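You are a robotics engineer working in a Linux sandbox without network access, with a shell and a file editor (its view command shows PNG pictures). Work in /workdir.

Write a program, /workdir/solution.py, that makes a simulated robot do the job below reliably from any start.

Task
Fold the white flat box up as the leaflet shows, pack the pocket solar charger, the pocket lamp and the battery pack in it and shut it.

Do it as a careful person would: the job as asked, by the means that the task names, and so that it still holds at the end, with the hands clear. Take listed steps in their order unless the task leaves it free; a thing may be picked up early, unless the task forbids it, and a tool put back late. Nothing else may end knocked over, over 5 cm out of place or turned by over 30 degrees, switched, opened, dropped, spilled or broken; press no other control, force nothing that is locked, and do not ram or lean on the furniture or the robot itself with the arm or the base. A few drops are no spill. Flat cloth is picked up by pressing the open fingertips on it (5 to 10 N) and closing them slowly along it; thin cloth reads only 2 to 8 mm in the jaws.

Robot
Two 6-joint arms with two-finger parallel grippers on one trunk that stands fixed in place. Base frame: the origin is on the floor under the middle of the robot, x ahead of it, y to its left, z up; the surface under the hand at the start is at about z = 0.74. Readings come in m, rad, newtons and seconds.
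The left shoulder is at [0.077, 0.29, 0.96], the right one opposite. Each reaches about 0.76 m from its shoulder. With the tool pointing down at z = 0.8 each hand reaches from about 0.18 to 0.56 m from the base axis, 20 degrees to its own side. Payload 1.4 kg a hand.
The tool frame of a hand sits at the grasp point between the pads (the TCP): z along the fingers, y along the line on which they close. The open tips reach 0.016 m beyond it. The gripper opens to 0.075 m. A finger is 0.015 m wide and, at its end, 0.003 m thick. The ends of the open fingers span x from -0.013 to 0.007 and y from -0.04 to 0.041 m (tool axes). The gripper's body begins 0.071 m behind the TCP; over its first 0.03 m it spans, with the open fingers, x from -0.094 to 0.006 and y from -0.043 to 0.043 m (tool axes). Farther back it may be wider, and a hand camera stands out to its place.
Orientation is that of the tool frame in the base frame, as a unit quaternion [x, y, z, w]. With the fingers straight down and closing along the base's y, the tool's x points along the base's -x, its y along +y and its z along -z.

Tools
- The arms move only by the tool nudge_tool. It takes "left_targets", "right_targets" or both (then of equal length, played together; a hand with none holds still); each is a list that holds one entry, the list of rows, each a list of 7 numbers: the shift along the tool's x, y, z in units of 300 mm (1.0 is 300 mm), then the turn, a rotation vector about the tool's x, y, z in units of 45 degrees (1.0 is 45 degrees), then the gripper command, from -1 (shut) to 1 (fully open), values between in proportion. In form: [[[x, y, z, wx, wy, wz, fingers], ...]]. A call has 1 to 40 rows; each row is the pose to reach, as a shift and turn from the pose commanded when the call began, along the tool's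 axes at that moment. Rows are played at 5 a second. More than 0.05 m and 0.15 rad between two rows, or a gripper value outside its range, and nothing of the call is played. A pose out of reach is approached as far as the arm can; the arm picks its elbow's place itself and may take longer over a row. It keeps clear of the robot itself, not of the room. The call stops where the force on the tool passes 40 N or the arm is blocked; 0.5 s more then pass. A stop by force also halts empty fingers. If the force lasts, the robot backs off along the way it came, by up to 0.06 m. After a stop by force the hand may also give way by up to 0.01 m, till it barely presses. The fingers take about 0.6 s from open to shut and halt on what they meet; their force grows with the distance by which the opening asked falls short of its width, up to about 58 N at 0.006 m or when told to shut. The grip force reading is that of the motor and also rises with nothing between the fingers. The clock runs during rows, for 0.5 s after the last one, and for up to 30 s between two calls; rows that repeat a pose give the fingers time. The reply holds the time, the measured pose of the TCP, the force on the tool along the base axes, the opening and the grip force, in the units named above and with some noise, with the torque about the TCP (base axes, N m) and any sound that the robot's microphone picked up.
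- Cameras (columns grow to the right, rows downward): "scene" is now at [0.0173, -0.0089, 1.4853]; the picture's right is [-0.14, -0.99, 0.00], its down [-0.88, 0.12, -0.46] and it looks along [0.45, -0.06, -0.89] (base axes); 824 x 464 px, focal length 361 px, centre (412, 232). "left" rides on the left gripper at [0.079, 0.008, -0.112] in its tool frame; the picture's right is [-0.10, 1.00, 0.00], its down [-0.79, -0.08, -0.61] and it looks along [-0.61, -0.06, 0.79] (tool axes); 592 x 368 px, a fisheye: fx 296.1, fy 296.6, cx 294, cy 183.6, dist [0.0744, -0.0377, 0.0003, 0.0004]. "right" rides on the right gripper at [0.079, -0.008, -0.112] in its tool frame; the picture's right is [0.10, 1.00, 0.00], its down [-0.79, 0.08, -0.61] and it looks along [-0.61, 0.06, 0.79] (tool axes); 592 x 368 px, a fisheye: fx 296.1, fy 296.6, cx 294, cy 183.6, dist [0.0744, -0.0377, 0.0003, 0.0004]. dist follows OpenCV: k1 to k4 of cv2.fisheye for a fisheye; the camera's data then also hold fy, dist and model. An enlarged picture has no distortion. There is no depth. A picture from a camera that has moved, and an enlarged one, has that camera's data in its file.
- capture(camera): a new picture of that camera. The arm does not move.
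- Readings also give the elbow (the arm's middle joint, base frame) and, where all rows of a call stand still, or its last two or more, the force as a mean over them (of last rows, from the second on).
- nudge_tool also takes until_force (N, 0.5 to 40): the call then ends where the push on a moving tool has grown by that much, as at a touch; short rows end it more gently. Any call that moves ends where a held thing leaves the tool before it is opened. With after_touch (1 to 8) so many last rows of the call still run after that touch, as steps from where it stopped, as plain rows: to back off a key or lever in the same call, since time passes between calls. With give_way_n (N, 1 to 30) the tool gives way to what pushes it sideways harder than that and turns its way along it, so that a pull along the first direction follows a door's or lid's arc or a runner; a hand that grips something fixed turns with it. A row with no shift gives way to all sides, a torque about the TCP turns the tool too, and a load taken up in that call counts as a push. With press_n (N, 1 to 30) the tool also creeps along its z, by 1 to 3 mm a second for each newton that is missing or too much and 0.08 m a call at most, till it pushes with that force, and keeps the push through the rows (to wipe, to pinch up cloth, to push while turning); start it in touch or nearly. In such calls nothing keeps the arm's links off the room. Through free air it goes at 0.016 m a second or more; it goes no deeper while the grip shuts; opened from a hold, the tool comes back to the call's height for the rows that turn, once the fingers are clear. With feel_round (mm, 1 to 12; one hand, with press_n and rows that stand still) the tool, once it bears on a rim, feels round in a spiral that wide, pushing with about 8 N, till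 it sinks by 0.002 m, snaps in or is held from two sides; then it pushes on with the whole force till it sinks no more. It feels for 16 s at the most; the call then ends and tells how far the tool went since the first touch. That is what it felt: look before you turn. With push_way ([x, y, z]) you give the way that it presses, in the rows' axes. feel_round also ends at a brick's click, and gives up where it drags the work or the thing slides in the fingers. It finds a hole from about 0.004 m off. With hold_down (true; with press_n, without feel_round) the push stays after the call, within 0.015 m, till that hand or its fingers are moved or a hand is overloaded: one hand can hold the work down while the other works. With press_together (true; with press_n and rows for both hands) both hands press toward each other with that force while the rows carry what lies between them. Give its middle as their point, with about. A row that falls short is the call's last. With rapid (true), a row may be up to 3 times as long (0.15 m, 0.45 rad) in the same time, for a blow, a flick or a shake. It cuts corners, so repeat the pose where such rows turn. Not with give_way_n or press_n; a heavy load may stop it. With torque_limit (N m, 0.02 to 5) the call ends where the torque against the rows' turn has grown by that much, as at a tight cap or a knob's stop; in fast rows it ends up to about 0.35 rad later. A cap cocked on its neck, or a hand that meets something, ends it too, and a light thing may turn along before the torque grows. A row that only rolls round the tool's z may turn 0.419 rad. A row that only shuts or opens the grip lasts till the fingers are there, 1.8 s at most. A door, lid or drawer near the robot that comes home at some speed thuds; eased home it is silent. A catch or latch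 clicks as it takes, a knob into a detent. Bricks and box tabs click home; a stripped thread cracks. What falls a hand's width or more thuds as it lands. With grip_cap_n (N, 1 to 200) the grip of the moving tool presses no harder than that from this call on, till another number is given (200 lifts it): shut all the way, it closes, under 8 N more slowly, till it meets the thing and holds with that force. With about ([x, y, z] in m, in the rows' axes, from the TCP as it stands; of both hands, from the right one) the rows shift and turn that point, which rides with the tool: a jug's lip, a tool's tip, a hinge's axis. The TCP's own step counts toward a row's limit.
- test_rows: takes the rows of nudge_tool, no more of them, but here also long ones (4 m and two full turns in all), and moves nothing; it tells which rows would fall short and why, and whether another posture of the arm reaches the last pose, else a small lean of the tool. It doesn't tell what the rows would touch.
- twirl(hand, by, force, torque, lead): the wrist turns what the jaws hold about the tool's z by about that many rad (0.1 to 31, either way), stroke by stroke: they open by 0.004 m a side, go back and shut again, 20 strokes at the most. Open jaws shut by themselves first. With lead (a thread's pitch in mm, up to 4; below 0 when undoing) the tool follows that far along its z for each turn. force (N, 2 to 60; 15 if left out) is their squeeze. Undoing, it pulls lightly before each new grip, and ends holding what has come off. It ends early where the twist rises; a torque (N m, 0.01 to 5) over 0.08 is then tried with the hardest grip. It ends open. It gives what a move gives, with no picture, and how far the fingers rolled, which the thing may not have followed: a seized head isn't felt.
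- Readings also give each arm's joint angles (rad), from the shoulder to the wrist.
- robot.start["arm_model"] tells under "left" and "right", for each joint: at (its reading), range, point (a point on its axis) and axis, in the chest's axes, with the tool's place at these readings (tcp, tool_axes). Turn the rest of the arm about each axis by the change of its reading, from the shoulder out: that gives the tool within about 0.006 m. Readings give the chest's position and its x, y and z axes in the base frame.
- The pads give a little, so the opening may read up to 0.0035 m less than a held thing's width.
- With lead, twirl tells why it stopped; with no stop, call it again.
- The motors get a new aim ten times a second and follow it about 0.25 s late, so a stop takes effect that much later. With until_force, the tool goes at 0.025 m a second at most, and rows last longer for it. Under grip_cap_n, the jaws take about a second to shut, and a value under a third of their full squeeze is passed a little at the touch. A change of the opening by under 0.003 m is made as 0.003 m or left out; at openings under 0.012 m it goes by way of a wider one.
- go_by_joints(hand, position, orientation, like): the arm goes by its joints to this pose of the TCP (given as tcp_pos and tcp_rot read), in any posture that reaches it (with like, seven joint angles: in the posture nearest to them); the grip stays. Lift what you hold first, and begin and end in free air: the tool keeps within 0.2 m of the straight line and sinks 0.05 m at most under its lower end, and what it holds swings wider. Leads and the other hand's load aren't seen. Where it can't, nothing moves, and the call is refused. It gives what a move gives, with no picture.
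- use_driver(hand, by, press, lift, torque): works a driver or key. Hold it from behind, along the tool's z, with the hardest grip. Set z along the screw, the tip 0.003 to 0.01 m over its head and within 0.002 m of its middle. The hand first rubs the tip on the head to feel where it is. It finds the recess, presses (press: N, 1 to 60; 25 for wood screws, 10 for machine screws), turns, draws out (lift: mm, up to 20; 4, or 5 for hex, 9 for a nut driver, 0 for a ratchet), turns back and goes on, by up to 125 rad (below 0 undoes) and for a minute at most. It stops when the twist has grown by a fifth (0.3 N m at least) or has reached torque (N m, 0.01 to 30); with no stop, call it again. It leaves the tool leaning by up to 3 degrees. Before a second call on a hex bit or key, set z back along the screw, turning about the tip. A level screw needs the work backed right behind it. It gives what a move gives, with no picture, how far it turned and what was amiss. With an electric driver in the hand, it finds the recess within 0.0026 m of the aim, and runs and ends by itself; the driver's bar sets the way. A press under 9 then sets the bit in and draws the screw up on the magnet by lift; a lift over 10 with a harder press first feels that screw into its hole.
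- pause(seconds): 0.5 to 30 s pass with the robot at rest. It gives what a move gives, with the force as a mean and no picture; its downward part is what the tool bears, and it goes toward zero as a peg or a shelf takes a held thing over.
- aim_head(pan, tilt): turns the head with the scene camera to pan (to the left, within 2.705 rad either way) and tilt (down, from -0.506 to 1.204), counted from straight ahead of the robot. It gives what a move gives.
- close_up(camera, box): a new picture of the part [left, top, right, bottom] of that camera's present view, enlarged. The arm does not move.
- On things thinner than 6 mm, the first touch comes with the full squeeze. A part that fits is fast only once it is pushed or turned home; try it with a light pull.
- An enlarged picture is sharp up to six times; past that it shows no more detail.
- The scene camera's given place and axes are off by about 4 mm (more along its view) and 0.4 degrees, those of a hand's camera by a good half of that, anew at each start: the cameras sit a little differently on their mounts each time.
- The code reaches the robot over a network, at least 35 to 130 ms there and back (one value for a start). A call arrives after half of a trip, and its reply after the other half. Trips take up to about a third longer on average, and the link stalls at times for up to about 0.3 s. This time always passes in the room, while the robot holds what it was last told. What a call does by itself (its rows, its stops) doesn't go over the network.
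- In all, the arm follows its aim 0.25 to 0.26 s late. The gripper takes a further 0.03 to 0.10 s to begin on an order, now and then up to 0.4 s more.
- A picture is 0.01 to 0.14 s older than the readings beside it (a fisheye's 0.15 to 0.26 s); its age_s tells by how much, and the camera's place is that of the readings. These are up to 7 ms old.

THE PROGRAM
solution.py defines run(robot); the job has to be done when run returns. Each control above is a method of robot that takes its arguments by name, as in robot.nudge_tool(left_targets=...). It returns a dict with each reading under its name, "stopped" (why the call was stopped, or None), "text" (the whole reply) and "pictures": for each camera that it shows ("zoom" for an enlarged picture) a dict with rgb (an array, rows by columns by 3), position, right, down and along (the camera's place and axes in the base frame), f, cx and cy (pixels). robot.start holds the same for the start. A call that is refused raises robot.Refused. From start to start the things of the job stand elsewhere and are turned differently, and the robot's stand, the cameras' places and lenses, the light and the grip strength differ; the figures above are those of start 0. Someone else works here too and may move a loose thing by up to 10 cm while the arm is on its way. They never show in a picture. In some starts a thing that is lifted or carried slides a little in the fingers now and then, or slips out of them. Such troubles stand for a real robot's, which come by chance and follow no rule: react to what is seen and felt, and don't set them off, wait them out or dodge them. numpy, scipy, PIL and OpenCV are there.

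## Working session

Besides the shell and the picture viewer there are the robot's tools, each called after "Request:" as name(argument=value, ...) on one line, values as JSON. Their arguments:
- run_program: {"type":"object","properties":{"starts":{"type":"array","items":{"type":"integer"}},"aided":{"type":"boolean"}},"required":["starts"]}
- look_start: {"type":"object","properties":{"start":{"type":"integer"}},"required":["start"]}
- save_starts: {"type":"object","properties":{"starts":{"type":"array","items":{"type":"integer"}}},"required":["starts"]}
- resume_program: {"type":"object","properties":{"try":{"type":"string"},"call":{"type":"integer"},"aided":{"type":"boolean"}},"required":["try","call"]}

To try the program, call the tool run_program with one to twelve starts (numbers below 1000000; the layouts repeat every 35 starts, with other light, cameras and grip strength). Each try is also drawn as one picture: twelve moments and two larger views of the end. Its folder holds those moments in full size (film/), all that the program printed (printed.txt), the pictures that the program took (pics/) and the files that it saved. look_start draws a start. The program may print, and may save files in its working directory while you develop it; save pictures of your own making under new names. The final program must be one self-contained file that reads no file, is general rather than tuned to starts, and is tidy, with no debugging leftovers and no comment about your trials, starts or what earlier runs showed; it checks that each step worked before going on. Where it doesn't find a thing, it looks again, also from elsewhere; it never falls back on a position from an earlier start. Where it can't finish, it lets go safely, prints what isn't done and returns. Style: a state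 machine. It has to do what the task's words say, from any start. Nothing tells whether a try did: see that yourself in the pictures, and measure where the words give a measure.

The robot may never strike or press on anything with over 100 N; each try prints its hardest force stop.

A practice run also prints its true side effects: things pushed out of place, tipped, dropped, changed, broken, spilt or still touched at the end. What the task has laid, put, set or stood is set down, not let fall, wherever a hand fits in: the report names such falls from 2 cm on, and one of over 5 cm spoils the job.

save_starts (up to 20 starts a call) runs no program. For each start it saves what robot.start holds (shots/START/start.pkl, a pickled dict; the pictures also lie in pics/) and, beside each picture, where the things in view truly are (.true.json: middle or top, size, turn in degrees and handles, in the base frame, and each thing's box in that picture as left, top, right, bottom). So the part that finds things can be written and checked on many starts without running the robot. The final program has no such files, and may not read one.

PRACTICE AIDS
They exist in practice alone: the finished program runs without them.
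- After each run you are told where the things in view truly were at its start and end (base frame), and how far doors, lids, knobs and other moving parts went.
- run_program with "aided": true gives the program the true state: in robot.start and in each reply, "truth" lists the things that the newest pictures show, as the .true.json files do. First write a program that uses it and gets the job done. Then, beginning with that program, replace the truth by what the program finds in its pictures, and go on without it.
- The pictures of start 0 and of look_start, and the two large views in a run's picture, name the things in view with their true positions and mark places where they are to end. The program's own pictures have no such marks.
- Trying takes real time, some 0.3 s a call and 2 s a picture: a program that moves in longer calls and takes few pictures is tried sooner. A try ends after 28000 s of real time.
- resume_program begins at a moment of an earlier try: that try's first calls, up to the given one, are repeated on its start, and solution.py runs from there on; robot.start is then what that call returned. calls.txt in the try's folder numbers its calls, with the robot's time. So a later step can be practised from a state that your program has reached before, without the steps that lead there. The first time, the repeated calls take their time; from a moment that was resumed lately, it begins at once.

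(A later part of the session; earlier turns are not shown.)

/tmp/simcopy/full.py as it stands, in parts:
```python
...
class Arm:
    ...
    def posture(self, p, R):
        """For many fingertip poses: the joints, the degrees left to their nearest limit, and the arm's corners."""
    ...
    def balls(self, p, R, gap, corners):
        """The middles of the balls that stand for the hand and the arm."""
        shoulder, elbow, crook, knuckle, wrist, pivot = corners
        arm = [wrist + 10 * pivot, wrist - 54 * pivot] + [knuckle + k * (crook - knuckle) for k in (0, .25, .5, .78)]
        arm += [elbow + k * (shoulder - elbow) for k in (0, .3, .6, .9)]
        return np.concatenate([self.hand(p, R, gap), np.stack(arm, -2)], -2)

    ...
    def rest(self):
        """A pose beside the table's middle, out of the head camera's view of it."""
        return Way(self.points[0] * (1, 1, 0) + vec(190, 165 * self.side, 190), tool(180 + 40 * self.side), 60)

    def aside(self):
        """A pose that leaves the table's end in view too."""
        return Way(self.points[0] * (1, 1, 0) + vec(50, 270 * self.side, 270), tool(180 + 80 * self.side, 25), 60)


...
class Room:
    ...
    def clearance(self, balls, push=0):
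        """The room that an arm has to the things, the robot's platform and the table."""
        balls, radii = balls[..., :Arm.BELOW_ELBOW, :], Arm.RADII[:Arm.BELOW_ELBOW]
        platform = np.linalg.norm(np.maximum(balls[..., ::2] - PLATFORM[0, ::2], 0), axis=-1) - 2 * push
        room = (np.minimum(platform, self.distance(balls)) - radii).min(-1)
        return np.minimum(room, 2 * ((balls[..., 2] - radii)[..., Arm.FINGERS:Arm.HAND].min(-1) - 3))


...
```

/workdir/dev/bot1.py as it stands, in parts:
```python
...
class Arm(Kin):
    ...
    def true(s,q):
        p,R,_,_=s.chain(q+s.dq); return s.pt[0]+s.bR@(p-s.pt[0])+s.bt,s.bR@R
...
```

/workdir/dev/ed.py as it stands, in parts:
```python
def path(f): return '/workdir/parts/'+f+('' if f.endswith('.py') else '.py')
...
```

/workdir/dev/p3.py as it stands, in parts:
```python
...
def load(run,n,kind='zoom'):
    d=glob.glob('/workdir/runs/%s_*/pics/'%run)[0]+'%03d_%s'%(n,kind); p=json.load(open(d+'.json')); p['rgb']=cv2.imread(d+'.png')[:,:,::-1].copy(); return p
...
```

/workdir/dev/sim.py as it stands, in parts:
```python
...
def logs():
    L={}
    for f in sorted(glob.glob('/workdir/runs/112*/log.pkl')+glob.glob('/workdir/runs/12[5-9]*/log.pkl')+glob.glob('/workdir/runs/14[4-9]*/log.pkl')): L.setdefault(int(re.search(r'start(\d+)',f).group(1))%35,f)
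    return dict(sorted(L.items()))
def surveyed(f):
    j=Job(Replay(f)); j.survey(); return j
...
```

Request:
run_program(starts=[159], aided=true)

```text
start 159: the program ran to its end; ended at 980 s after 458 calls; force stops 0; side effects: none; picture: runs/167_start159/film.png
truly, at the start (base frame, m): white flat box middle [0.328, -0.108, 0.741], turned -80.0 degrees; pocket solar charger middle [0.268, 0.148, 0.748], turned -6.0 degrees; white flat box inside top [0.33, -0.108, 0.743], turned -80.0 degrees; pocket lamp middle [0.346, 0.199, 0.749], turned -90.0 degrees; battery pack middle [0.451, 0.167, 0.749], turned -110.0 degrees; white flat box front wall middle [0.25, -0.122, 0.741], turned to -0.0 degrees (shut 90.0, open 0.0); white flat box wall top middle [0.224, -0.126, 0.741], turned to -0.0 degrees (shut 90.0, open 0.0); white flat box back wall middle [0.406, -0.095, 0.741], turned to -0.0 degrees (shut 90.0, open 0.0); white flat box right side middle [0.348, -0.226, 0.741], turned to 0.0 degrees (shut 90.0, open 0.0); white flat box inner wall middle [0.199, -0.13, 0.741], turned to -0.0 degrees (shut 90.0, open 0.0); white flat box left side middle [0.308, 0.009, 0.741], turned to 0.0 degrees (shut 90.0, open 0.0); white flat box right front ear middle [0.267, -0.239, 0.741], turned to -0.0 degrees (shut 90.0, open 0.0); white flat box left front ear middle [0.227, -0.005, 0.741], turned to -0.0 degrees (shut 90.0, open 0.0); white flat box right back ear middle [0.426, -0.212, 0.741], turned to 0.0 degrees (shut 90.0, open 0.0); white flat box left back ear middle [0.386, 0.022, 0.741], turned to 0.0 degrees (shut 90.0, open 0.0); white flat box lid middle [0.479, -0.083, 0.741], turned to -0.0 degrees (shut 90.0, open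 0.0)
truly, at the end (base frame, m): white flat box middle [0.369, -0.009, 0.741], turned -31.0 degrees; pocket solar charger middle [0.414, -0.033, 0.751], turned -31.0 degrees; white flat box inside top [0.37, -0.008, 0.743], turned -31.0 degrees; pocket lamp middle [0.369, -0.004, 0.752], turned -31.0 degrees; box leaflet middle [0.545, -0.482, 0.873], turned -81.0 degrees; red plug middle [0.227, -0.732, 0.746], turned 0.0 degrees; yellow plug middle [0.287, -0.727, 0.746], turned 0.0 degrees; green plug middle [0.257, -0.797, 0.746], turned 0.0 degrees; white flat box left back ear middle [0.336, 0.073, 0.764], turned to 90.0 degrees (shut 90.0, open 0.0)
truly, parts that move: white flat box front wall turns from 90 (shut) to 0 (open) degrees: -0 at the start, -0.3 to 90.9 on the way, 89.4 at the end; white flat box wall top turns from 90 (shut) to 0 (open) degrees: -0 at the start, -0 to 98.4 on the way, 83.9 at the end; white flat box back wall turns from 90 (shut) to 0 (open) degrees: -0 at the start, -5.4 to 90.6 on the way, 90.5 at the end; white flat box right side turns from 90 (shut) to 0 (open) degrees: 0 at the start, 0 to 147.1 on the way, 90.1 at the end; white flat box inner wall turns from 90 (shut) to 0 (open) degrees: -0 at the start, -0 to 96.4 on the way, 95.1 at the end; white flat box left side turns from 90 (shut) to 0 (open) degrees: 0 at the start, -1 to 141.9 on the way, 89.2 at the end; white flat box right front ear turns from 90 (shut) to 0 (open) degrees: -0 at the start, -29.3 to 151.6 on the way, 89.6 at the end; white flat box left front ear turns from 90 (shut) to 0 (open) degrees: -0 at the start, -16.2 to 152.2 on the way, 89.6 at the end
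Hl(420,-46,-10) rs/r12 #90 While in 'fold': the right jaws read 35.3 mm.
[rs-4/0 rfe-5/0 rbe1] rs/r14 [rs86 rfe-13 rbe-12] ls/l15 [ls82 lfe-3 lbe-3] Hl(411,-39,-40) re/r15 [rfe88 rbe89] Sl42:b(260,-300) Hr(452,-39,61) le/l16 [lfe89 lbe88] li/r6 [fw88 wt95/87 iw90] lw/l12 [lw51] f/l20 [fl78] Hl(377,0,24) rw/r10 [rw56] sc/r20 l/l20 bp/r20 Hl(380,-10,57) l/l12 [bw90 lid69] l/l15 [bw90 lid108/91] The box is folded, packed and shut.
t980
```

```bash
cd /workdir; cut -c1-60 /tmp/sim.txt | head -40; grep -E "FAIL|!" /tmp/sim.txt
```

```text
0 ok 757s cpu19 Sr42:b(460,-440) rs20 Sr15:l(280,-420) Sr15:
1 ok 775s cpu29 Sl42:b(620,200) Sr15:s(300,-420) Hl(400,-8,-
2 ok 793s cpu32 Sl15:s(260,180) Hl(472,-54,160) rs20 ls8 Hr(
3 ok 809s cpu28 Sl46:b(600,100) Hr(370,-226,11) rs14 Sr0:l(4
4 ok 785s cpu25 Sr53:b(580,-540) Hr(454,-233,-151) ls11 Hr(4
5 ok 808s cpu32 Hl(401,-77,-5) rs7 Hl(378,-72,-4) ls4 Hr(397
6 ok 771s cpu27 Hr(435,-39,-170) ls8 Hl(452,-54,-179) rs12 H
7 ok 737s cpu22 Hr(454,-87,177) rs11 ls19 Hr(430,-120,-152) 
8 ok 739s cpu21 Hr(456,-72,174) rs18 ls17 Hr(452,-86,-145) r
9 ok 764s cpu24 Sr42:l(560,-560) Sr53:b(460,-560) Sr0:s(360,
10 ok 800s cpu26 Sl42:b(600,100) Hr(445,-158,-179) ls13 Hl(5
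11 ok 778s cpu17 Sr46:b(360,-440) rs9 Sr15:l(280,-420) Sr0:s
12 ok 727s cpu24 Hr(453,-112,161) rs18 ls9 Hr(429,-126,122) 
13 ok 846s cpu32 Hl(564,41,-171) rs13 Sr15:s(280,-420) Sl30:
14 ok 769s cpu29 Sl46:b(620,200) Hr(456,-78,179) rs11 ls20 H
15 ok 770s cpu22 rs2 Sr30:l(280,-420) Sl30:b(620,140) Hr(462
16 ok 786s cpu32 Sr15:s(260,-420) Hr(459,-88,170) rs11 ls10 
17 ok 854s cpu30 Hl(344,-114,10) rs5 Sr0:s(280,-420) Sr30:l(
18 ok 776s cpu28 Sr0:l(280,-420) Hl(400,-87,-18) rs10 ls7 Hl
19 ok 764s cpu27 Hl(441,-52,-20) rs9 ls13 Hl(417,-45,-39) re
20 ok 802s cpu27 Sl15:s(260,180) Sr0:l(280,-420) Hl(406,-56,
21 ok 772s cpu29 rs6 Sl30:b(600,100) Hr(396,-229,120) Hr(472
22 FAIL 359s cpu21 Hr(317,-270,-6) Sr15:l(320,-500) Sr42:b(4
23 ok 722s cpu27 Sl46:l(620,200) rs15 ls3 Hr(413,-72,32) le1
24 ok 757s cpu27 Sr42:b(500,-440) rs4 Sr0:l(440,-520) Sr0:s(
25 ok 783s cpu32 Hl(409,-18,2) rs20 ls12 Hr(425,-72,34) le15
26 ok 762s cpu30 rs2 Sr15:s(300,-420) Hl(405,-54,-10) ls12 H
27 ok 815s cpu35 Hl(356,-108,5) rs11 Sr15:s(300,-420) Hl(393
28 ok 815s cpu25 Sr42:b(480,-440) rs15 Sr0:s(360,-480) Hl(39
22 FAIL 359s cpu21 Hr(317,-270,-6) Sr15:l(320,-500) Sr42:b(420,-480) Hr(398,-247,-5) rs11 Sl0:s(280,-20) Hr(453,-263,116) Hr(473,-242,166) ls5 Hr(433,-123,-135) re14 TROUBLE in choose: no place for the box is within reach
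```

```bash
cd /workdir; t=runs/167_start159/trace.txt; sed -n '1,32p' $t | cut -c1-150; grep -E "STOP|TEXT" $t | cut -c1-150; sed -n '/^== l\/l12/,$p' $t | sed -n '10,40p' | cut -c1-150
```

```text
  agree #4 0.97
  agree #4 0.84
  agree #4 0.64
  agree #39 0.97
  seen #39 [ 340.5 -106.5    9.7]  
cal [(9, array([ 0.2,  0.3, -0.2,  3.6,  0.5,  1.8]), array([27.8,  4.9, -5.2]), '0.83')]
  agree #68 0.97
  seen #68 [ 340.5 -106.5    9.7]  
cal [(9, array([ 0.2,  0.3, -0.2,  3.6,  0.5,  1.8]), array([27.8,  4.9, -5.2]), '0.83'), (9, array([-0.1,  0.5,  0.3,  1.6, -1.4, -1.7]), array([22.4
== Hl(420,-46,-10) #68 t117 [ 340.5 -106.5    9.7] 
  agree #73 0.97
  0 #73 l(79 128 16) F(-0 1 1) w39.7  
  1 #74 l(73 133 3) F(1 -0 -2) w39.5  
  2 #75 l(75 111 5) F(0 1 0) w39.7  box(-0 -8 -1|0)
  7 #76 l(72 111 -1) F(-0 -0 -6) w38.4  box(-0 -8 -1|0)
  0 #78 l(75 121 98) F(0 0 1) w42.4  box(-6 2 -1|0)
  agree #80 0.94
  seen #81 [415.5 -43.5 -11.5]  
== rs/r12 #81 t143 [415.5 -43.5 -11.5] 17
  agree #86 0.92
  0 #86 r(81 -128 17) F(1 1 0) w40.5  
  1 #87 r(80 -127 4) F(1 -1 -4) w40.3  
  2 #88 r(78 -119 4) F(2 4 -6) w40.7  
  3 #89 r(81 -107 8) F(-0 1 -2) w40.5  box(-1 8 0|0)
  7 #90 r(80 -106 2) F(2 1 -12) w35.3  box(-1 8 0|0)
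TROUBLE #90 the right jaws read 35.3 mm
== recover #90
  agree #94 0.95
  seen #95 [416.5 -35.5 -10.5] rs-4/0 rfe-5/0 rbe1 
== rs/r14 #95 t166 [416.5 -35.5 -10.5] 23
  agree #100 0.93
  0 #100 r(81 -127 18) F(0 -1 -1) w40.1  
   TEXT 263 heard: click, click
  7 #421 l(24 83 99) F(-3 0 0) w62.1 r(-17 -96 33) F(2 -0 -8) w2.1  
  8 #422 l(25 84 103) F(-1 -0 0) w62.1 r(-54 -119 75) F(-1 -0 1) w23.9 bw 91 
  9 #423 l(25 84 103) F(-1 -0 -0) w62.1 r(-51 -124 80) F(1 -1 -0) w0.0  
  10 #426 l(25 84 103) F(-2 -0 -0) w62.1 r(15 -121 97) F(-1 -0 1) w0.0  
  11 #427 l(24 62 100) F(-2 -6 -1) w62.3 r(7 -89 90) F(0 5 -1) w0.0 rw 104 lw 96 
  12 #428 l(18 60 96) F(-2 -6 -4) w62.3 r(-2 -88 82) F(2 5 -1) w0.0 lid 30 
  13 #429 l(14 60 91) F(-4 -5 -8) w62.3 r(-8 -87 76) F(5 5 0) w0.0 lid 35 lw 98 
  14 #430 l(13 60 83) F(-2 -7 -6) w62.3 r(-14 -86 65) F(3 4 0) w0.0 lid 52 
  15 #431 l(12 59 78) F(-3 -5 -5) w62.3 r(-17 -85 57) F(5 3 -2) w0.0 lid 61 
  16 #432 l(-6 75 69) F(-2 1 -1) w62.3 r(-8 -119 62) F(-1 1 0) w0.0 rw 88 lw 86 box(0 -0 1|0)
  17 #434 l(-8 78 58) F(0 1 -2) w62.3 r(-46 -136 131) F(-1 -1 0) w0.0 lid 69 box(-0 0 1|0)
  18 #436 l(-8 78 58) F(-0 2 -3) w62.1  box(-0 0 1|0)
  19 #438   box(-0 0 1|0)
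  agree #439 0.98
  seen #439 [382.   -7.5  58.8] bw90 lid69  s(3 -51 1) l(6 2 2) b(3 52 0)
== l/l15 #439 t940 [382.   -7.5  58.8] 56
  agree #445 0.96
  0 #445 l(0 9 96) F(0 0 0) w0.0 r(-68 -10 84) F(-1 -0 -1) w0.0  
  1 #446 l(-6 12 74) F(-0 0 -0) w0.0 r(-68 -10 84) F(0 -0 -0) w0.0  
  2 #448 l(-6 13 73) F(-1 -1 -2) w0.0 r(-30 -9 52) F(3 1 0) w0.0 fl 132 
  3 #449 l(-2 13 78) F(-0 -0 -1) w0.0 r(-30 -10 59) F(2 1 1) w0.0 bw 88 fl 128 
  4 #450 l(-3 13 76) F(-1 -1 -3) w0.0 r(-33 -11 56) F(2 -1 1) w0.0 fl 125 
  5 #451 l(-8 13 67) F(-2 -1 -5) w0.0 r(-41 -11 49) F(2 -0 0) w0.0 bw 90 lid 73 fl 116 
  6 #453 l(-8 13 67) F(-1 -1 -2) w0.0 fl 99 
  7 #455 l(-11 14 47) F(-0 3 -4) w0.0 lid 91 fl 90 
  8 #456 l(-13 7 143) F(-1 1 2) w0.0  
  agree #458 0.97
  seen #458 [382.   -7.   59.2] bw90 lid108/91  s(3 -51 1) l(6 2 2) b(3 52 0)
```

View /workdir/runs/167_start159/film.png

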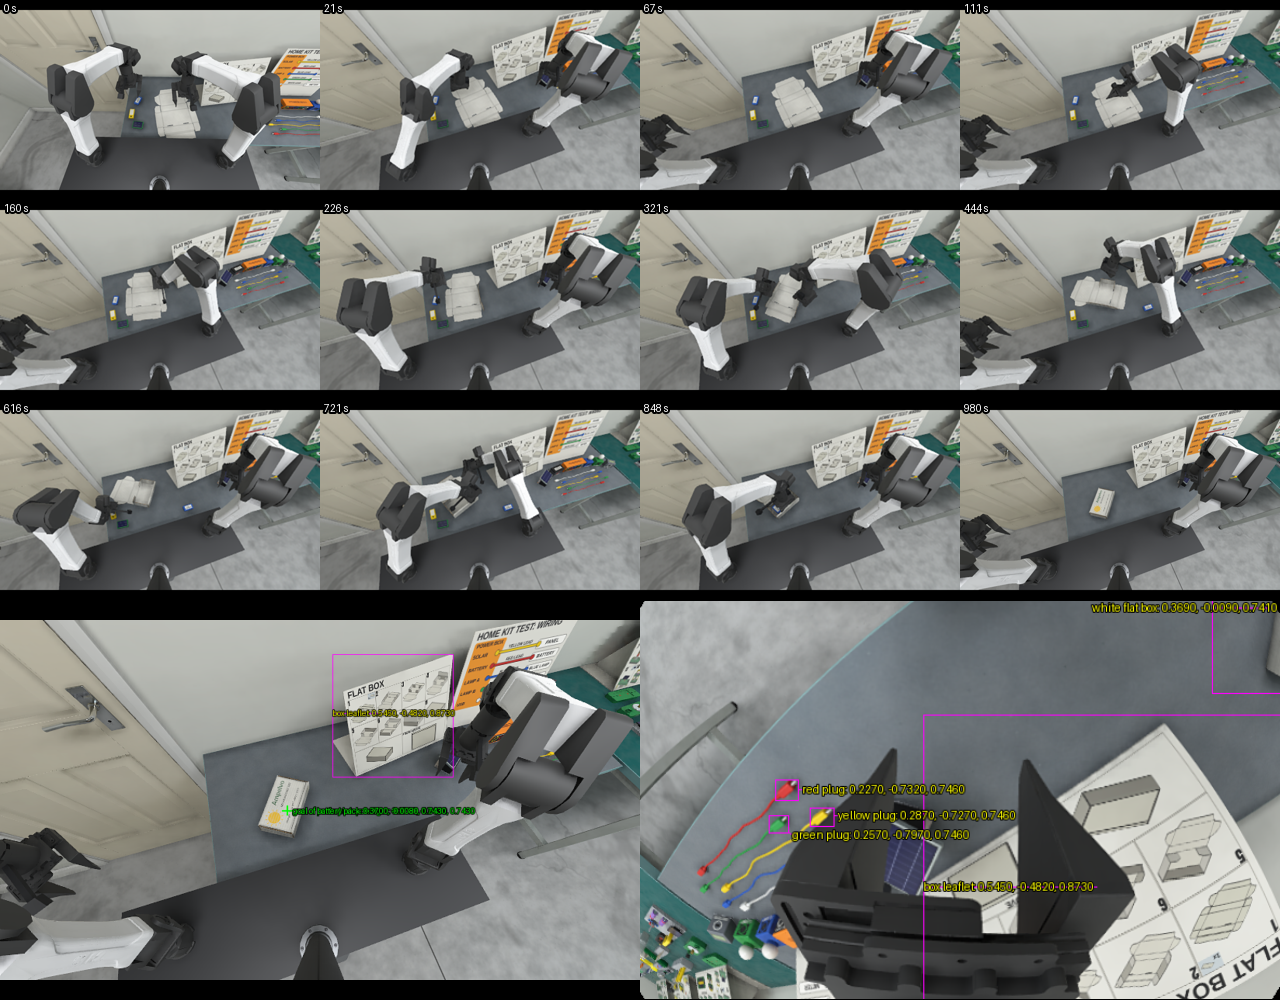

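```bash
cd /workdir; tail -6 /tmp/sim.txt | cut -c1-250; cat parts/29_room.py; python3 -c "
import sys; sys.path.insert(0,'dev')
from sim import *
L=logs(); print(L[22],L[33])"
```

```text
25 ok 783s cpu32 Hl(409,-18,2) rs20 ls12 Hr(425,-72,34) le15 Sl0:l(520,260) Sr30:s(300,-420) Hl(423,48,-56) re11 li8 rw18 Hr(394,-54,54) lw16 Sl30:b(640,260) f15 sc20 l14 bp20 l12 l12
26 ok 762s cpu30 rs2 Sr15:s(300,-420) Hl(405,-54,-10) ls12 Hl(399,-9,-39) re11 Sr42:b(460,-440) Hl(458,-29,61) le11 li7 f13 lw18 Hl(387,29,-68) rw7 sc20 l20 bp8 l8 l12
27 ok 815s cpu35 Hl(356,-108,5) rs11 Sr15:s(300,-420) Hl(393,-42,-4) ls10 Hr(412,-120,27) le11 Sl15:l(520,200) Hl(431,19,-54) re16 li8 rw17 Hr(379,-83,58) lw14 Sl15:l(340,200) f20 sc20 l13 bp20 l9 l12
28 ok 815s cpu25 Sr42:b(480,-440) rs15 Sr0:s(360,-480) Hl(399,-90,-20) Sl0:l(280,140) ls6 Hl(414,-46,-49) re15 Hr(412,14,61) le9 li8 lw11 f20 Hl(381,32,-68) rw6 sc20 l17 bp9 l12 l12
29 ok 816s cpu47 Hr(354,-200,11) rs12 Sl30:b(600,100) Hr(431,-195,132) Hr(470,-173,162) ls13 Hr(428,-133,-148) re12 Hr(368,-134,-38) Hr(407,-150,33) le12 Hr(377,-235,83) li8 Hr(390,-217,63) lw15 f10 Hr(448,-28,-77) rw8 sc20 l20 bp13 l12 l12
30 ok 753s cpu30 Sl42:b(620,240) ls10 Hl(416,16,2) rs13 Hl(410,-39,33) le12 Hl(349,1,-97) Hr(410,1,-128) re11 li7 Hl(339,58,-17) rw11 lw16 Hl(390,57,-86) f20 sc20 l20 bp20 l12 l12


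# ---------------------------------------------------------------------------------------------------- the room

CELL, CORNER = 5, vec(-100, -1000)
PLAN = np.stack(np.meshgrid(np.arange(-100, 1000, CELL), np.arange(-1000, 600, CELL), 0.0, indexing="ij"), -1)[:, :, 0]
PLATFORM = vec((170, -410, 125), (170, 410, 125), (-200, 410, 125), (-200, -410, 125))


def cells(points):
    """Places as pixels of a picture of the table from above."""
    return (points[..., 1::-1] - CORNER[::-1]) / CELL


def lookup(field, points):
    i = np.clip(np.int32((points[..., :2] - CORNER) / CELL + 0.5), 0, np.array(field.shape[:2]) - 1)
    return field[i[..., 0], i[..., 1]]


def empty_plan():
    return np.zeros(PLAN.shape[:2], np.uint8)


def distance_from(mask):
    return cv2.distanceTransform(np.uint8(mask == 0), cv2.DIST_L2, 5) * CELL


def tones(rgb, blur=0.8):
    """The logarithm of the brightness, and how much bluer than red each pixel is."""
    r, g, b = np.moveaxis(np.log(cv2.GaussianBlur(np.float32(rgb), (0, 0), blur) + 8), -1, 0)
    return np.stack([(r + g + b) / 3, b - r], -1)


class Room:
    """The table top, and the things on and behind it that must not be touched."""

    LAYER, TALLEST = 20, 280

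    def __init__(self, sights, loose):
        bare = np.any([sight.bare_table() for sight in sights], 0)
        eye, movable = sights[0].view, empty_plan()
        self.in_view = distance_from(~sights[0].in_view())
        for shape in loose:
            paint_hull(movable, cells(eye.shade(shape)), 1)
        movable = distance_from(movable) < 13
        covered = paint_hull(empty_plan(), cells(eye.shade(PLATFORM)), 1) > 0
        solid = ndimage.binary_opening(bare, np.ones((4, 4)))
        labels, _ = ndimage.label(solid | movable)
        hull = cv2.convexHull(np.float32(PLAN[solid & np.isin(labels, labels[movable])][:, :2]))[:, 0]
        top = paint(empty_plan(), cells(hull), 1)
        self.inside = distance_from(1 - top) - distance_from(top)
        behind = np.zeros_like(bare)
        for a, b in zip(hull, np.roll(hull, -1, 0)):
            outward = unit(b - a)[::-1] * (1, -1)
            if outward @ unit(a + b) > 0.75 and np.linalg.norm(b - a) > 60:
                behind |= (PLAN[..., :2] - a) @ outward > 0
        bare = ndimage.binary_dilation(bare) | movable | covered
        self.taken = column = ~bare & ((self.inside > 12) | behind)
        layers = []
        for z in range(0, 2 * self.TALLEST, self.LAYER):
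            layers.append(column & (z <= self.TALLEST))
            column = column & ~lookup(bare, eye.shade(PLAN + up(z + self.LAYER / 2)))
        self.space = ndimage.distance_transform_edt(~np.stack(layers, -1), (CELL, CELL, self.LAYER)).astype(np.float32)

    def distance(self, points):
        i = np.clip(np.int32((points - (*CORNER, 0)) / (CELL, CELL, self.LAYER) + 0.5), 0, np.array(self.space.shape) - 1)
        return self.space[i[..., 0], i[..., 1], i[..., 2]]

    def clearance(self, balls, push=0):
        """The room that an arm has to the things, the robot's platform and the table."""
        balls, radii = balls[..., :Arm.BELOW_ELBOW, :], Arm.RADII[:Arm.BELOW_ELBOW]
        platform = np.linalg.norm(np.maximum(balls[..., ::2] - PLATFORM[0, ::2], 0), axis=-1) - 2 * push
        room = (np.minimum(platform, self.distance(balls)) - radii).min(-1)
        return np.minimum(room, 2 * ((balls[..., 2] - radii)[..., Arm.FINGERS:Arm.HAND].min(-1) - 3))
/workdir/runs/144_start127/log.pkl /workdir/runs/145_start138/log.pkl
```

View /workdir/pics/plan22.png

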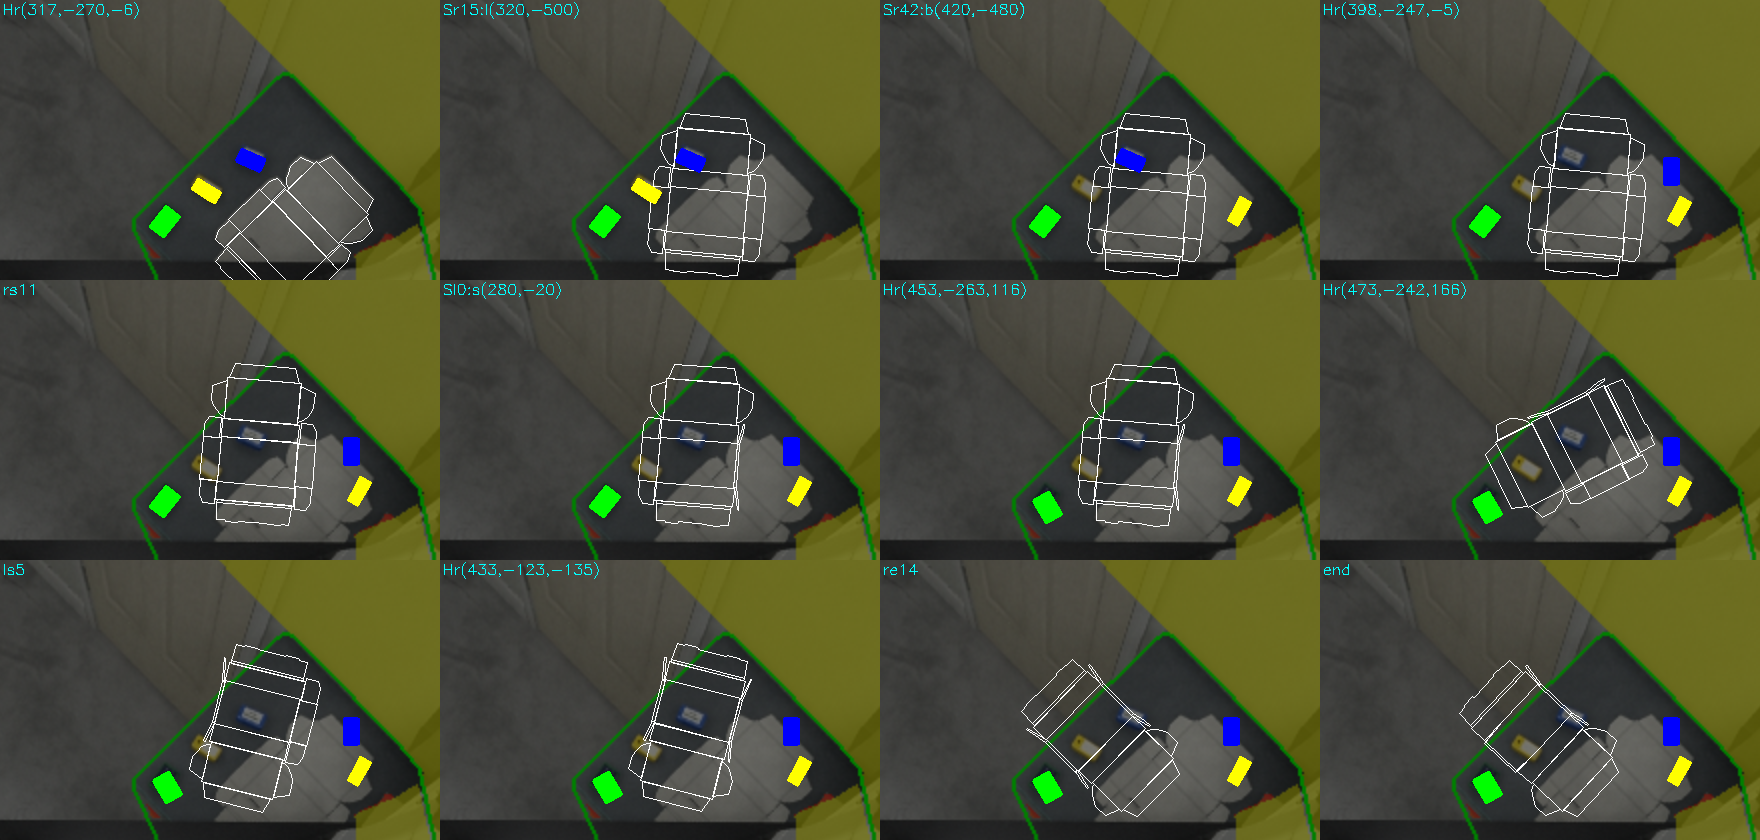

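View /workdir/shots/22/pics/000_scene.png

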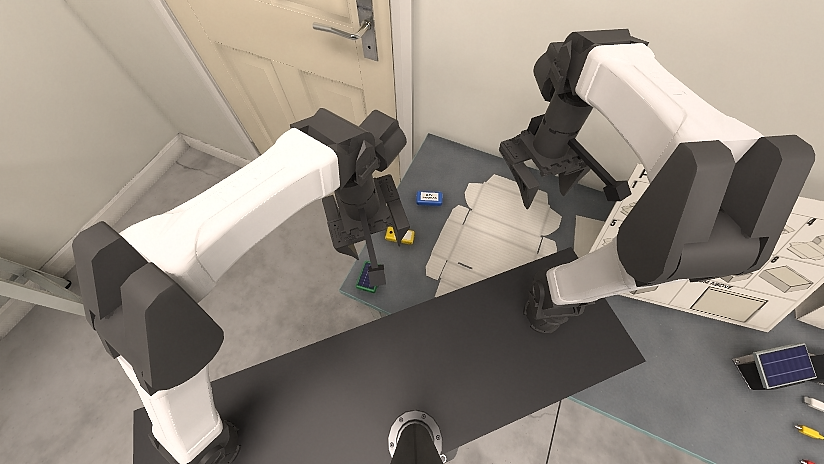

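```bash
cd /workdir; cat > dev/t0.py <<'EOF'
from sim import *
import json
for k in range(35):
    L=[]
    for f in glob.glob('/workdir/shots/%d/pics/*.true.json'%k):
        d=json.load(open(f)); d=d if isinstance(d,list) else d.get('things',d)
        L+=[t for t in d if 'leaflet' in t['name']]
    if L: t=L[0]; print(k,np.round(np.array(t['middle'])*1000).astype(int),t.get('turn_deg',t.get('turn')),end=' | ')
print(L[0] if L else t)
j=surveyed(logs()[22]); a=j.hands.arms['right']
for w in (a.rest(),a.aside()):
    q,m,c=a.posture(w.p,w.R); b=a.balls(w.p,w.R,60,c); print(w.p,m,j.eyes.room.clearance(b)); print(np.round(b[[0,8,10,11,13,15,16,18,19]]))
EOF
cd dev; python3 t0.py; tail -4 /tmp/sim.txt | cut -c1-200; head -3 ../runs/144_start127/printed.txt; ls ../runs/144_start127 ../runs/144_start127/film
```

```text
28 ok 815s cpu25 Sr42:b(480,-440) rs15 Sr0:s(360,-480) Hl(399,-90,-20) Sl0:l(280,140) ls6 Hl(414,-46,-49) re15 Hr(412,14,61) le9 li8 lw11 f20 Hl(381,32,-68) rw6 sc20 l17 bp9 l12 l12
29 ok 816s cpu47 Hr(354,-200,11) rs12 Sl30:b(600,100) Hr(431,-195,132) Hr(470,-173,162) ls13 Hr(428,-133,-148) re12 Hr(368,-134,-38) Hr(407,-150,33) le12 Hr(377,-235,83) li8 Hr(390,-217,63) lw15 f10 H
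30 ok 753s cpu30 Sl42:b(620,240) ls10 Hl(416,16,2) rs13 Hl(410,-39,33) le12 Hl(349,1,-97) Hr(410,1,-128) re11 li7 Hl(339,58,-17) rw11 lw16 Hl(390,57,-86) f20 sc20 l20 bp20 l12 l12
31 ok 751s cpu33 Hr(459,-145,162) rs14 ls12 Hr(435,-118,-147) re13 Sr15:s(380,-440) Hr(413,-138,123) le12 li4 rw20 Hr(364,-141,64) lw7 Sl30:b(620,140) f20 sc20 l9 bp20 Hr(435,-102,64) l12 l12
[ 2.5  2.5 -0.7] [ 4.1  1.4 -1.8] [ 3.6  1.  -0.6] [3.3 0.  0.8] 7
../runs/144_start127:
calls.txt
film
film.png
log.pkl
pics
printed.txt
solution.py

../runs/144_start127/film:
00_0s.png
01_8s.png
02_8s.png
03_9s.png
04_9s.png
05_10s.png
06_10s.png
07_11s.png
08_11s.png
09_14s.png
10_14s.png
11_18s.pngTraceback (most recent call last):
  File "/workdir/dev/t0.py", line 9, in <module>
    print(L[0] if L else t)
                         ^
NameError: name 't' is not defined
```

```bash
cd /workdir; cat > dev/t0.py <<'EOF'
from sim import *
j=surveyed(logs()[22]); a=j.hands.arms['right']
for w in (a.rest(),a.aside()):
    q,m,c=a.posture(w.p,w.R); b=a.balls(w.p,w.R,60,c); print(w.p,m,j.eyes.room.clearance(b)); print(np.round(b[[0,8,10,11,13,15,16,18,19]]).tolist())
for k,f in logs().items():
    s,l=pickle.load(open(f,'rb'))
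    t=[t for r in [s]+[x[2] for x in l] for t in (r.get('truth') or []) if 'leaflet' in t['name']]
    if t: t=t[0]; print(k,np.round(np.array(t['middle'])*1000).astype(int)[:2],end=' ')
print(t)
EOF
cd dev; python3 t0.py
```

```text
[ 250.  -465.2  190. ] 20.101663239124097 4.071067810058594
[[272.0, -444.0, 196.0], [269.0, -481.0, 275.0], [284.0, -493.0, 320.0], [185.0, -411.0, 326.0], [276.0, -487.0, 372.0], [284.0, -493.0, 446.0], [241.0, -456.0, 469.0], [150.0, -378.0, 518.0], [95.0, -330.0, 483.0]]
[ 110.  -570.2  270. ] 12.14683014719373 -9.0
[[140.0, -565.0, 277.0], [108.0, -557.0, 358.0], [107.0, -555.0, 406.0], [87.0, -438.0, 357.0], [102.0, -525.0, 450.0], [98.0, -503.0, 521.0], [87.0, -443.0, 525.0], [63.0, -315.0, 533.0], [52.0, -259.0, 477.0]]Traceback (most recent call last):
  File "/workdir/dev/t0.py", line 8, in <module>
    if t: t=t[0]; print(k,np.round(np.array(t['middle'])*1000).astype(int)[:2],end=' ')
                                            ~^^^^^^^^^^
KeyError: 'middle'
```

View /workdir/runs/144_start127/film.png

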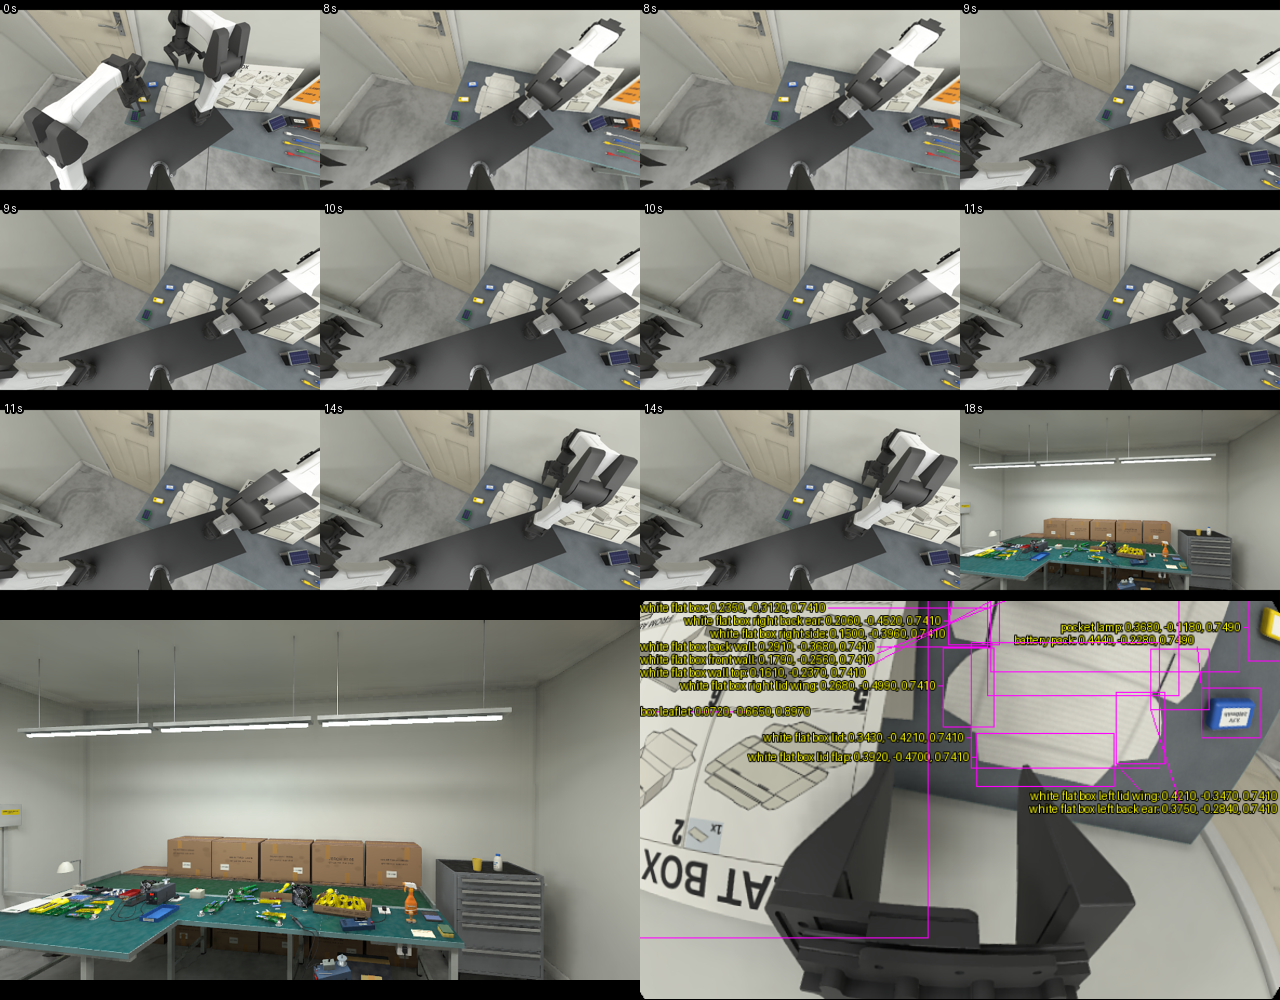

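```bash
cd /workdir; cat > dev/t0.py <<'EOF'
from sim import *
for k,f in logs().items():
    s,l=pickle.load(open(f,'rb'))
    T=[t for r in [s]+[x[2] for x in l] for t in (r.get('truth') or []) if 'leaflet' in t['name']]
    if k==22:
        for t in T[:1]+T[-1:]: print(t)
        print([(n,r.get('stopped')) for n,kw,r in l if r.get('stopped')])
    if T:
        t=T[0]; p=[v for kk,v in t.items() if kk.startswith('middle')][0]; print(k,np.round(np.array(p)*1000).astype(int).tolist(),end=' ')
EOF
cd dev; python3 t0.py; cut -c1-100 ../runs/144_start127/calls.txt | head -20
```

```text
1 4.8 s nudge_tool
2 8.0 s nudge_tool
3 9.2 s aim_head
4 9.3 s capture
5 9.9 s close_up
6 10.1 s capture
7 10.4 s close_up
8 10.6 s capture
9 14.1 s nudge_tool
10 14.1 s capture
11 14.6 s close_up
12 17.8 s aim_headTraceback (most recent call last):
  File "/workdir/dev/t0.py", line 9, in <module>
    t=T[0]; p=[v for kk,v in t.items() if kk.startswith('middle')][0]; print(k,np.round(np.array(p)*1000).astype(int).tolist(),end=' ')
              ~~~~~~~~~~~~~~~~~~~~~~~~~~~~~~~~~~~~~~~~~~~~~~~~~~~~^^^
IndexError: list index out of range
```

```bash
cd /workdir; cat > dev/t0.py <<'EOF'
from sim import *
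for k,f in logs().items():
    s,l=pickle.load(open(f,'rb'))
    T=[t for r in [s]+[x[2] for x in l] for t in (r.get('truth') or []) if 'leaflet' in t['name']]
    if k==22:
        print()
        for t in T[:1]+T[-1:]: print(t)
        print([(n,r.get('stopped')) for n,kw,r in l if r.get('stopped')])
    if T:
        t=T[0]; p=[v for kk,v in t.items() if isinstance(v,list) and len(v)==3][0]; print(k,np.round(np.array(p)*1000).astype(int).tolist(),end=' ')
EOF
cd dev; python3 t0.py; tail -3 /tmp/sim.txt | cut -c1-200
```

```text
0 [624, -565, 873] 1 [600, -429, 873] 2 [597, -485, 873] 3 [668, -542, 873] 5 [620, -433, 873] 6 [631, -386, 873] 7 [683, -508, 873] 8 [642, -437, 873] 10 [632, -535, 873] 11 [573, -567, 873] 12 [600, -490, 873] 13 [583, -397, 873] 15 [587, -485, 873] 16 [593, -470, 873] 17 [596, -475, 873] 18 [580, -518, 873] 19 [545, -482, 873] 20 [583, -469, 873] 21 [592, -572, 873] 
{'name': 'box leaflet', 'centre': [0.061, -0.683, 0.873], 'size': [0.42, 0.193, 0.265], 'yaw': -126.0, 'tilt': 0, 'foot_top_z': [0.74, 1.005]}
{'name': 'box leaflet', 'centre': [0.077, -0.675, 0.899], 'size': [0.42, 0.193, 0.265], 'yaw': -128.0, 'tilt': 7, 'foot_top_z': [0.74, 1.057]}
[]
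22 [61, -683, 873] 23 [680, -453, 873] 24 [675, -568, 873] 25 [654, -383, 873] 26 [631, -452, 873] 27 [656, -449, 873] 28 [644, -478, 873] 29 [638, -531, 873] 30 [606, -397, 873] 34 [630, -493, 873] 30 ok 753s cpu30 Sl42:b(620,240) ls10 Hl(416,16,2) rs13 Hl(410,-39,33) le12 Hl(349,1,-97) Hr(410,1,-128) re11 li7 Hl(339,58,-17) rw11 lw16 Hl(390,57,-86) f20 sc20 l20 bp20 l12 l12
31 ok 751s cpu33 Hr(459,-145,162) rs14 ls12 Hr(435,-118,-147) re13 Sr15:s(380,-440) Hr(413,-138,123) le12 li4 rw20 Hr(364,-141,64) lw7 Sl30:b(620,140) f20 sc20 l9 bp20 Hr(435,-102,64) l12 l12
32 ok 791s cpu36 Sr15:s(460,-580) Sl0:l(320,100) Hr(476,-162,151) ls14 Sr42:b(480,-440) rs18 Hr(432,-135,-147) re11 Sr0:l(320,-440) Hr(430,-35,123) le17 li7 rw17 Hr(441,-38,73) lw9 f20 sc20 l20 bp20 l
```

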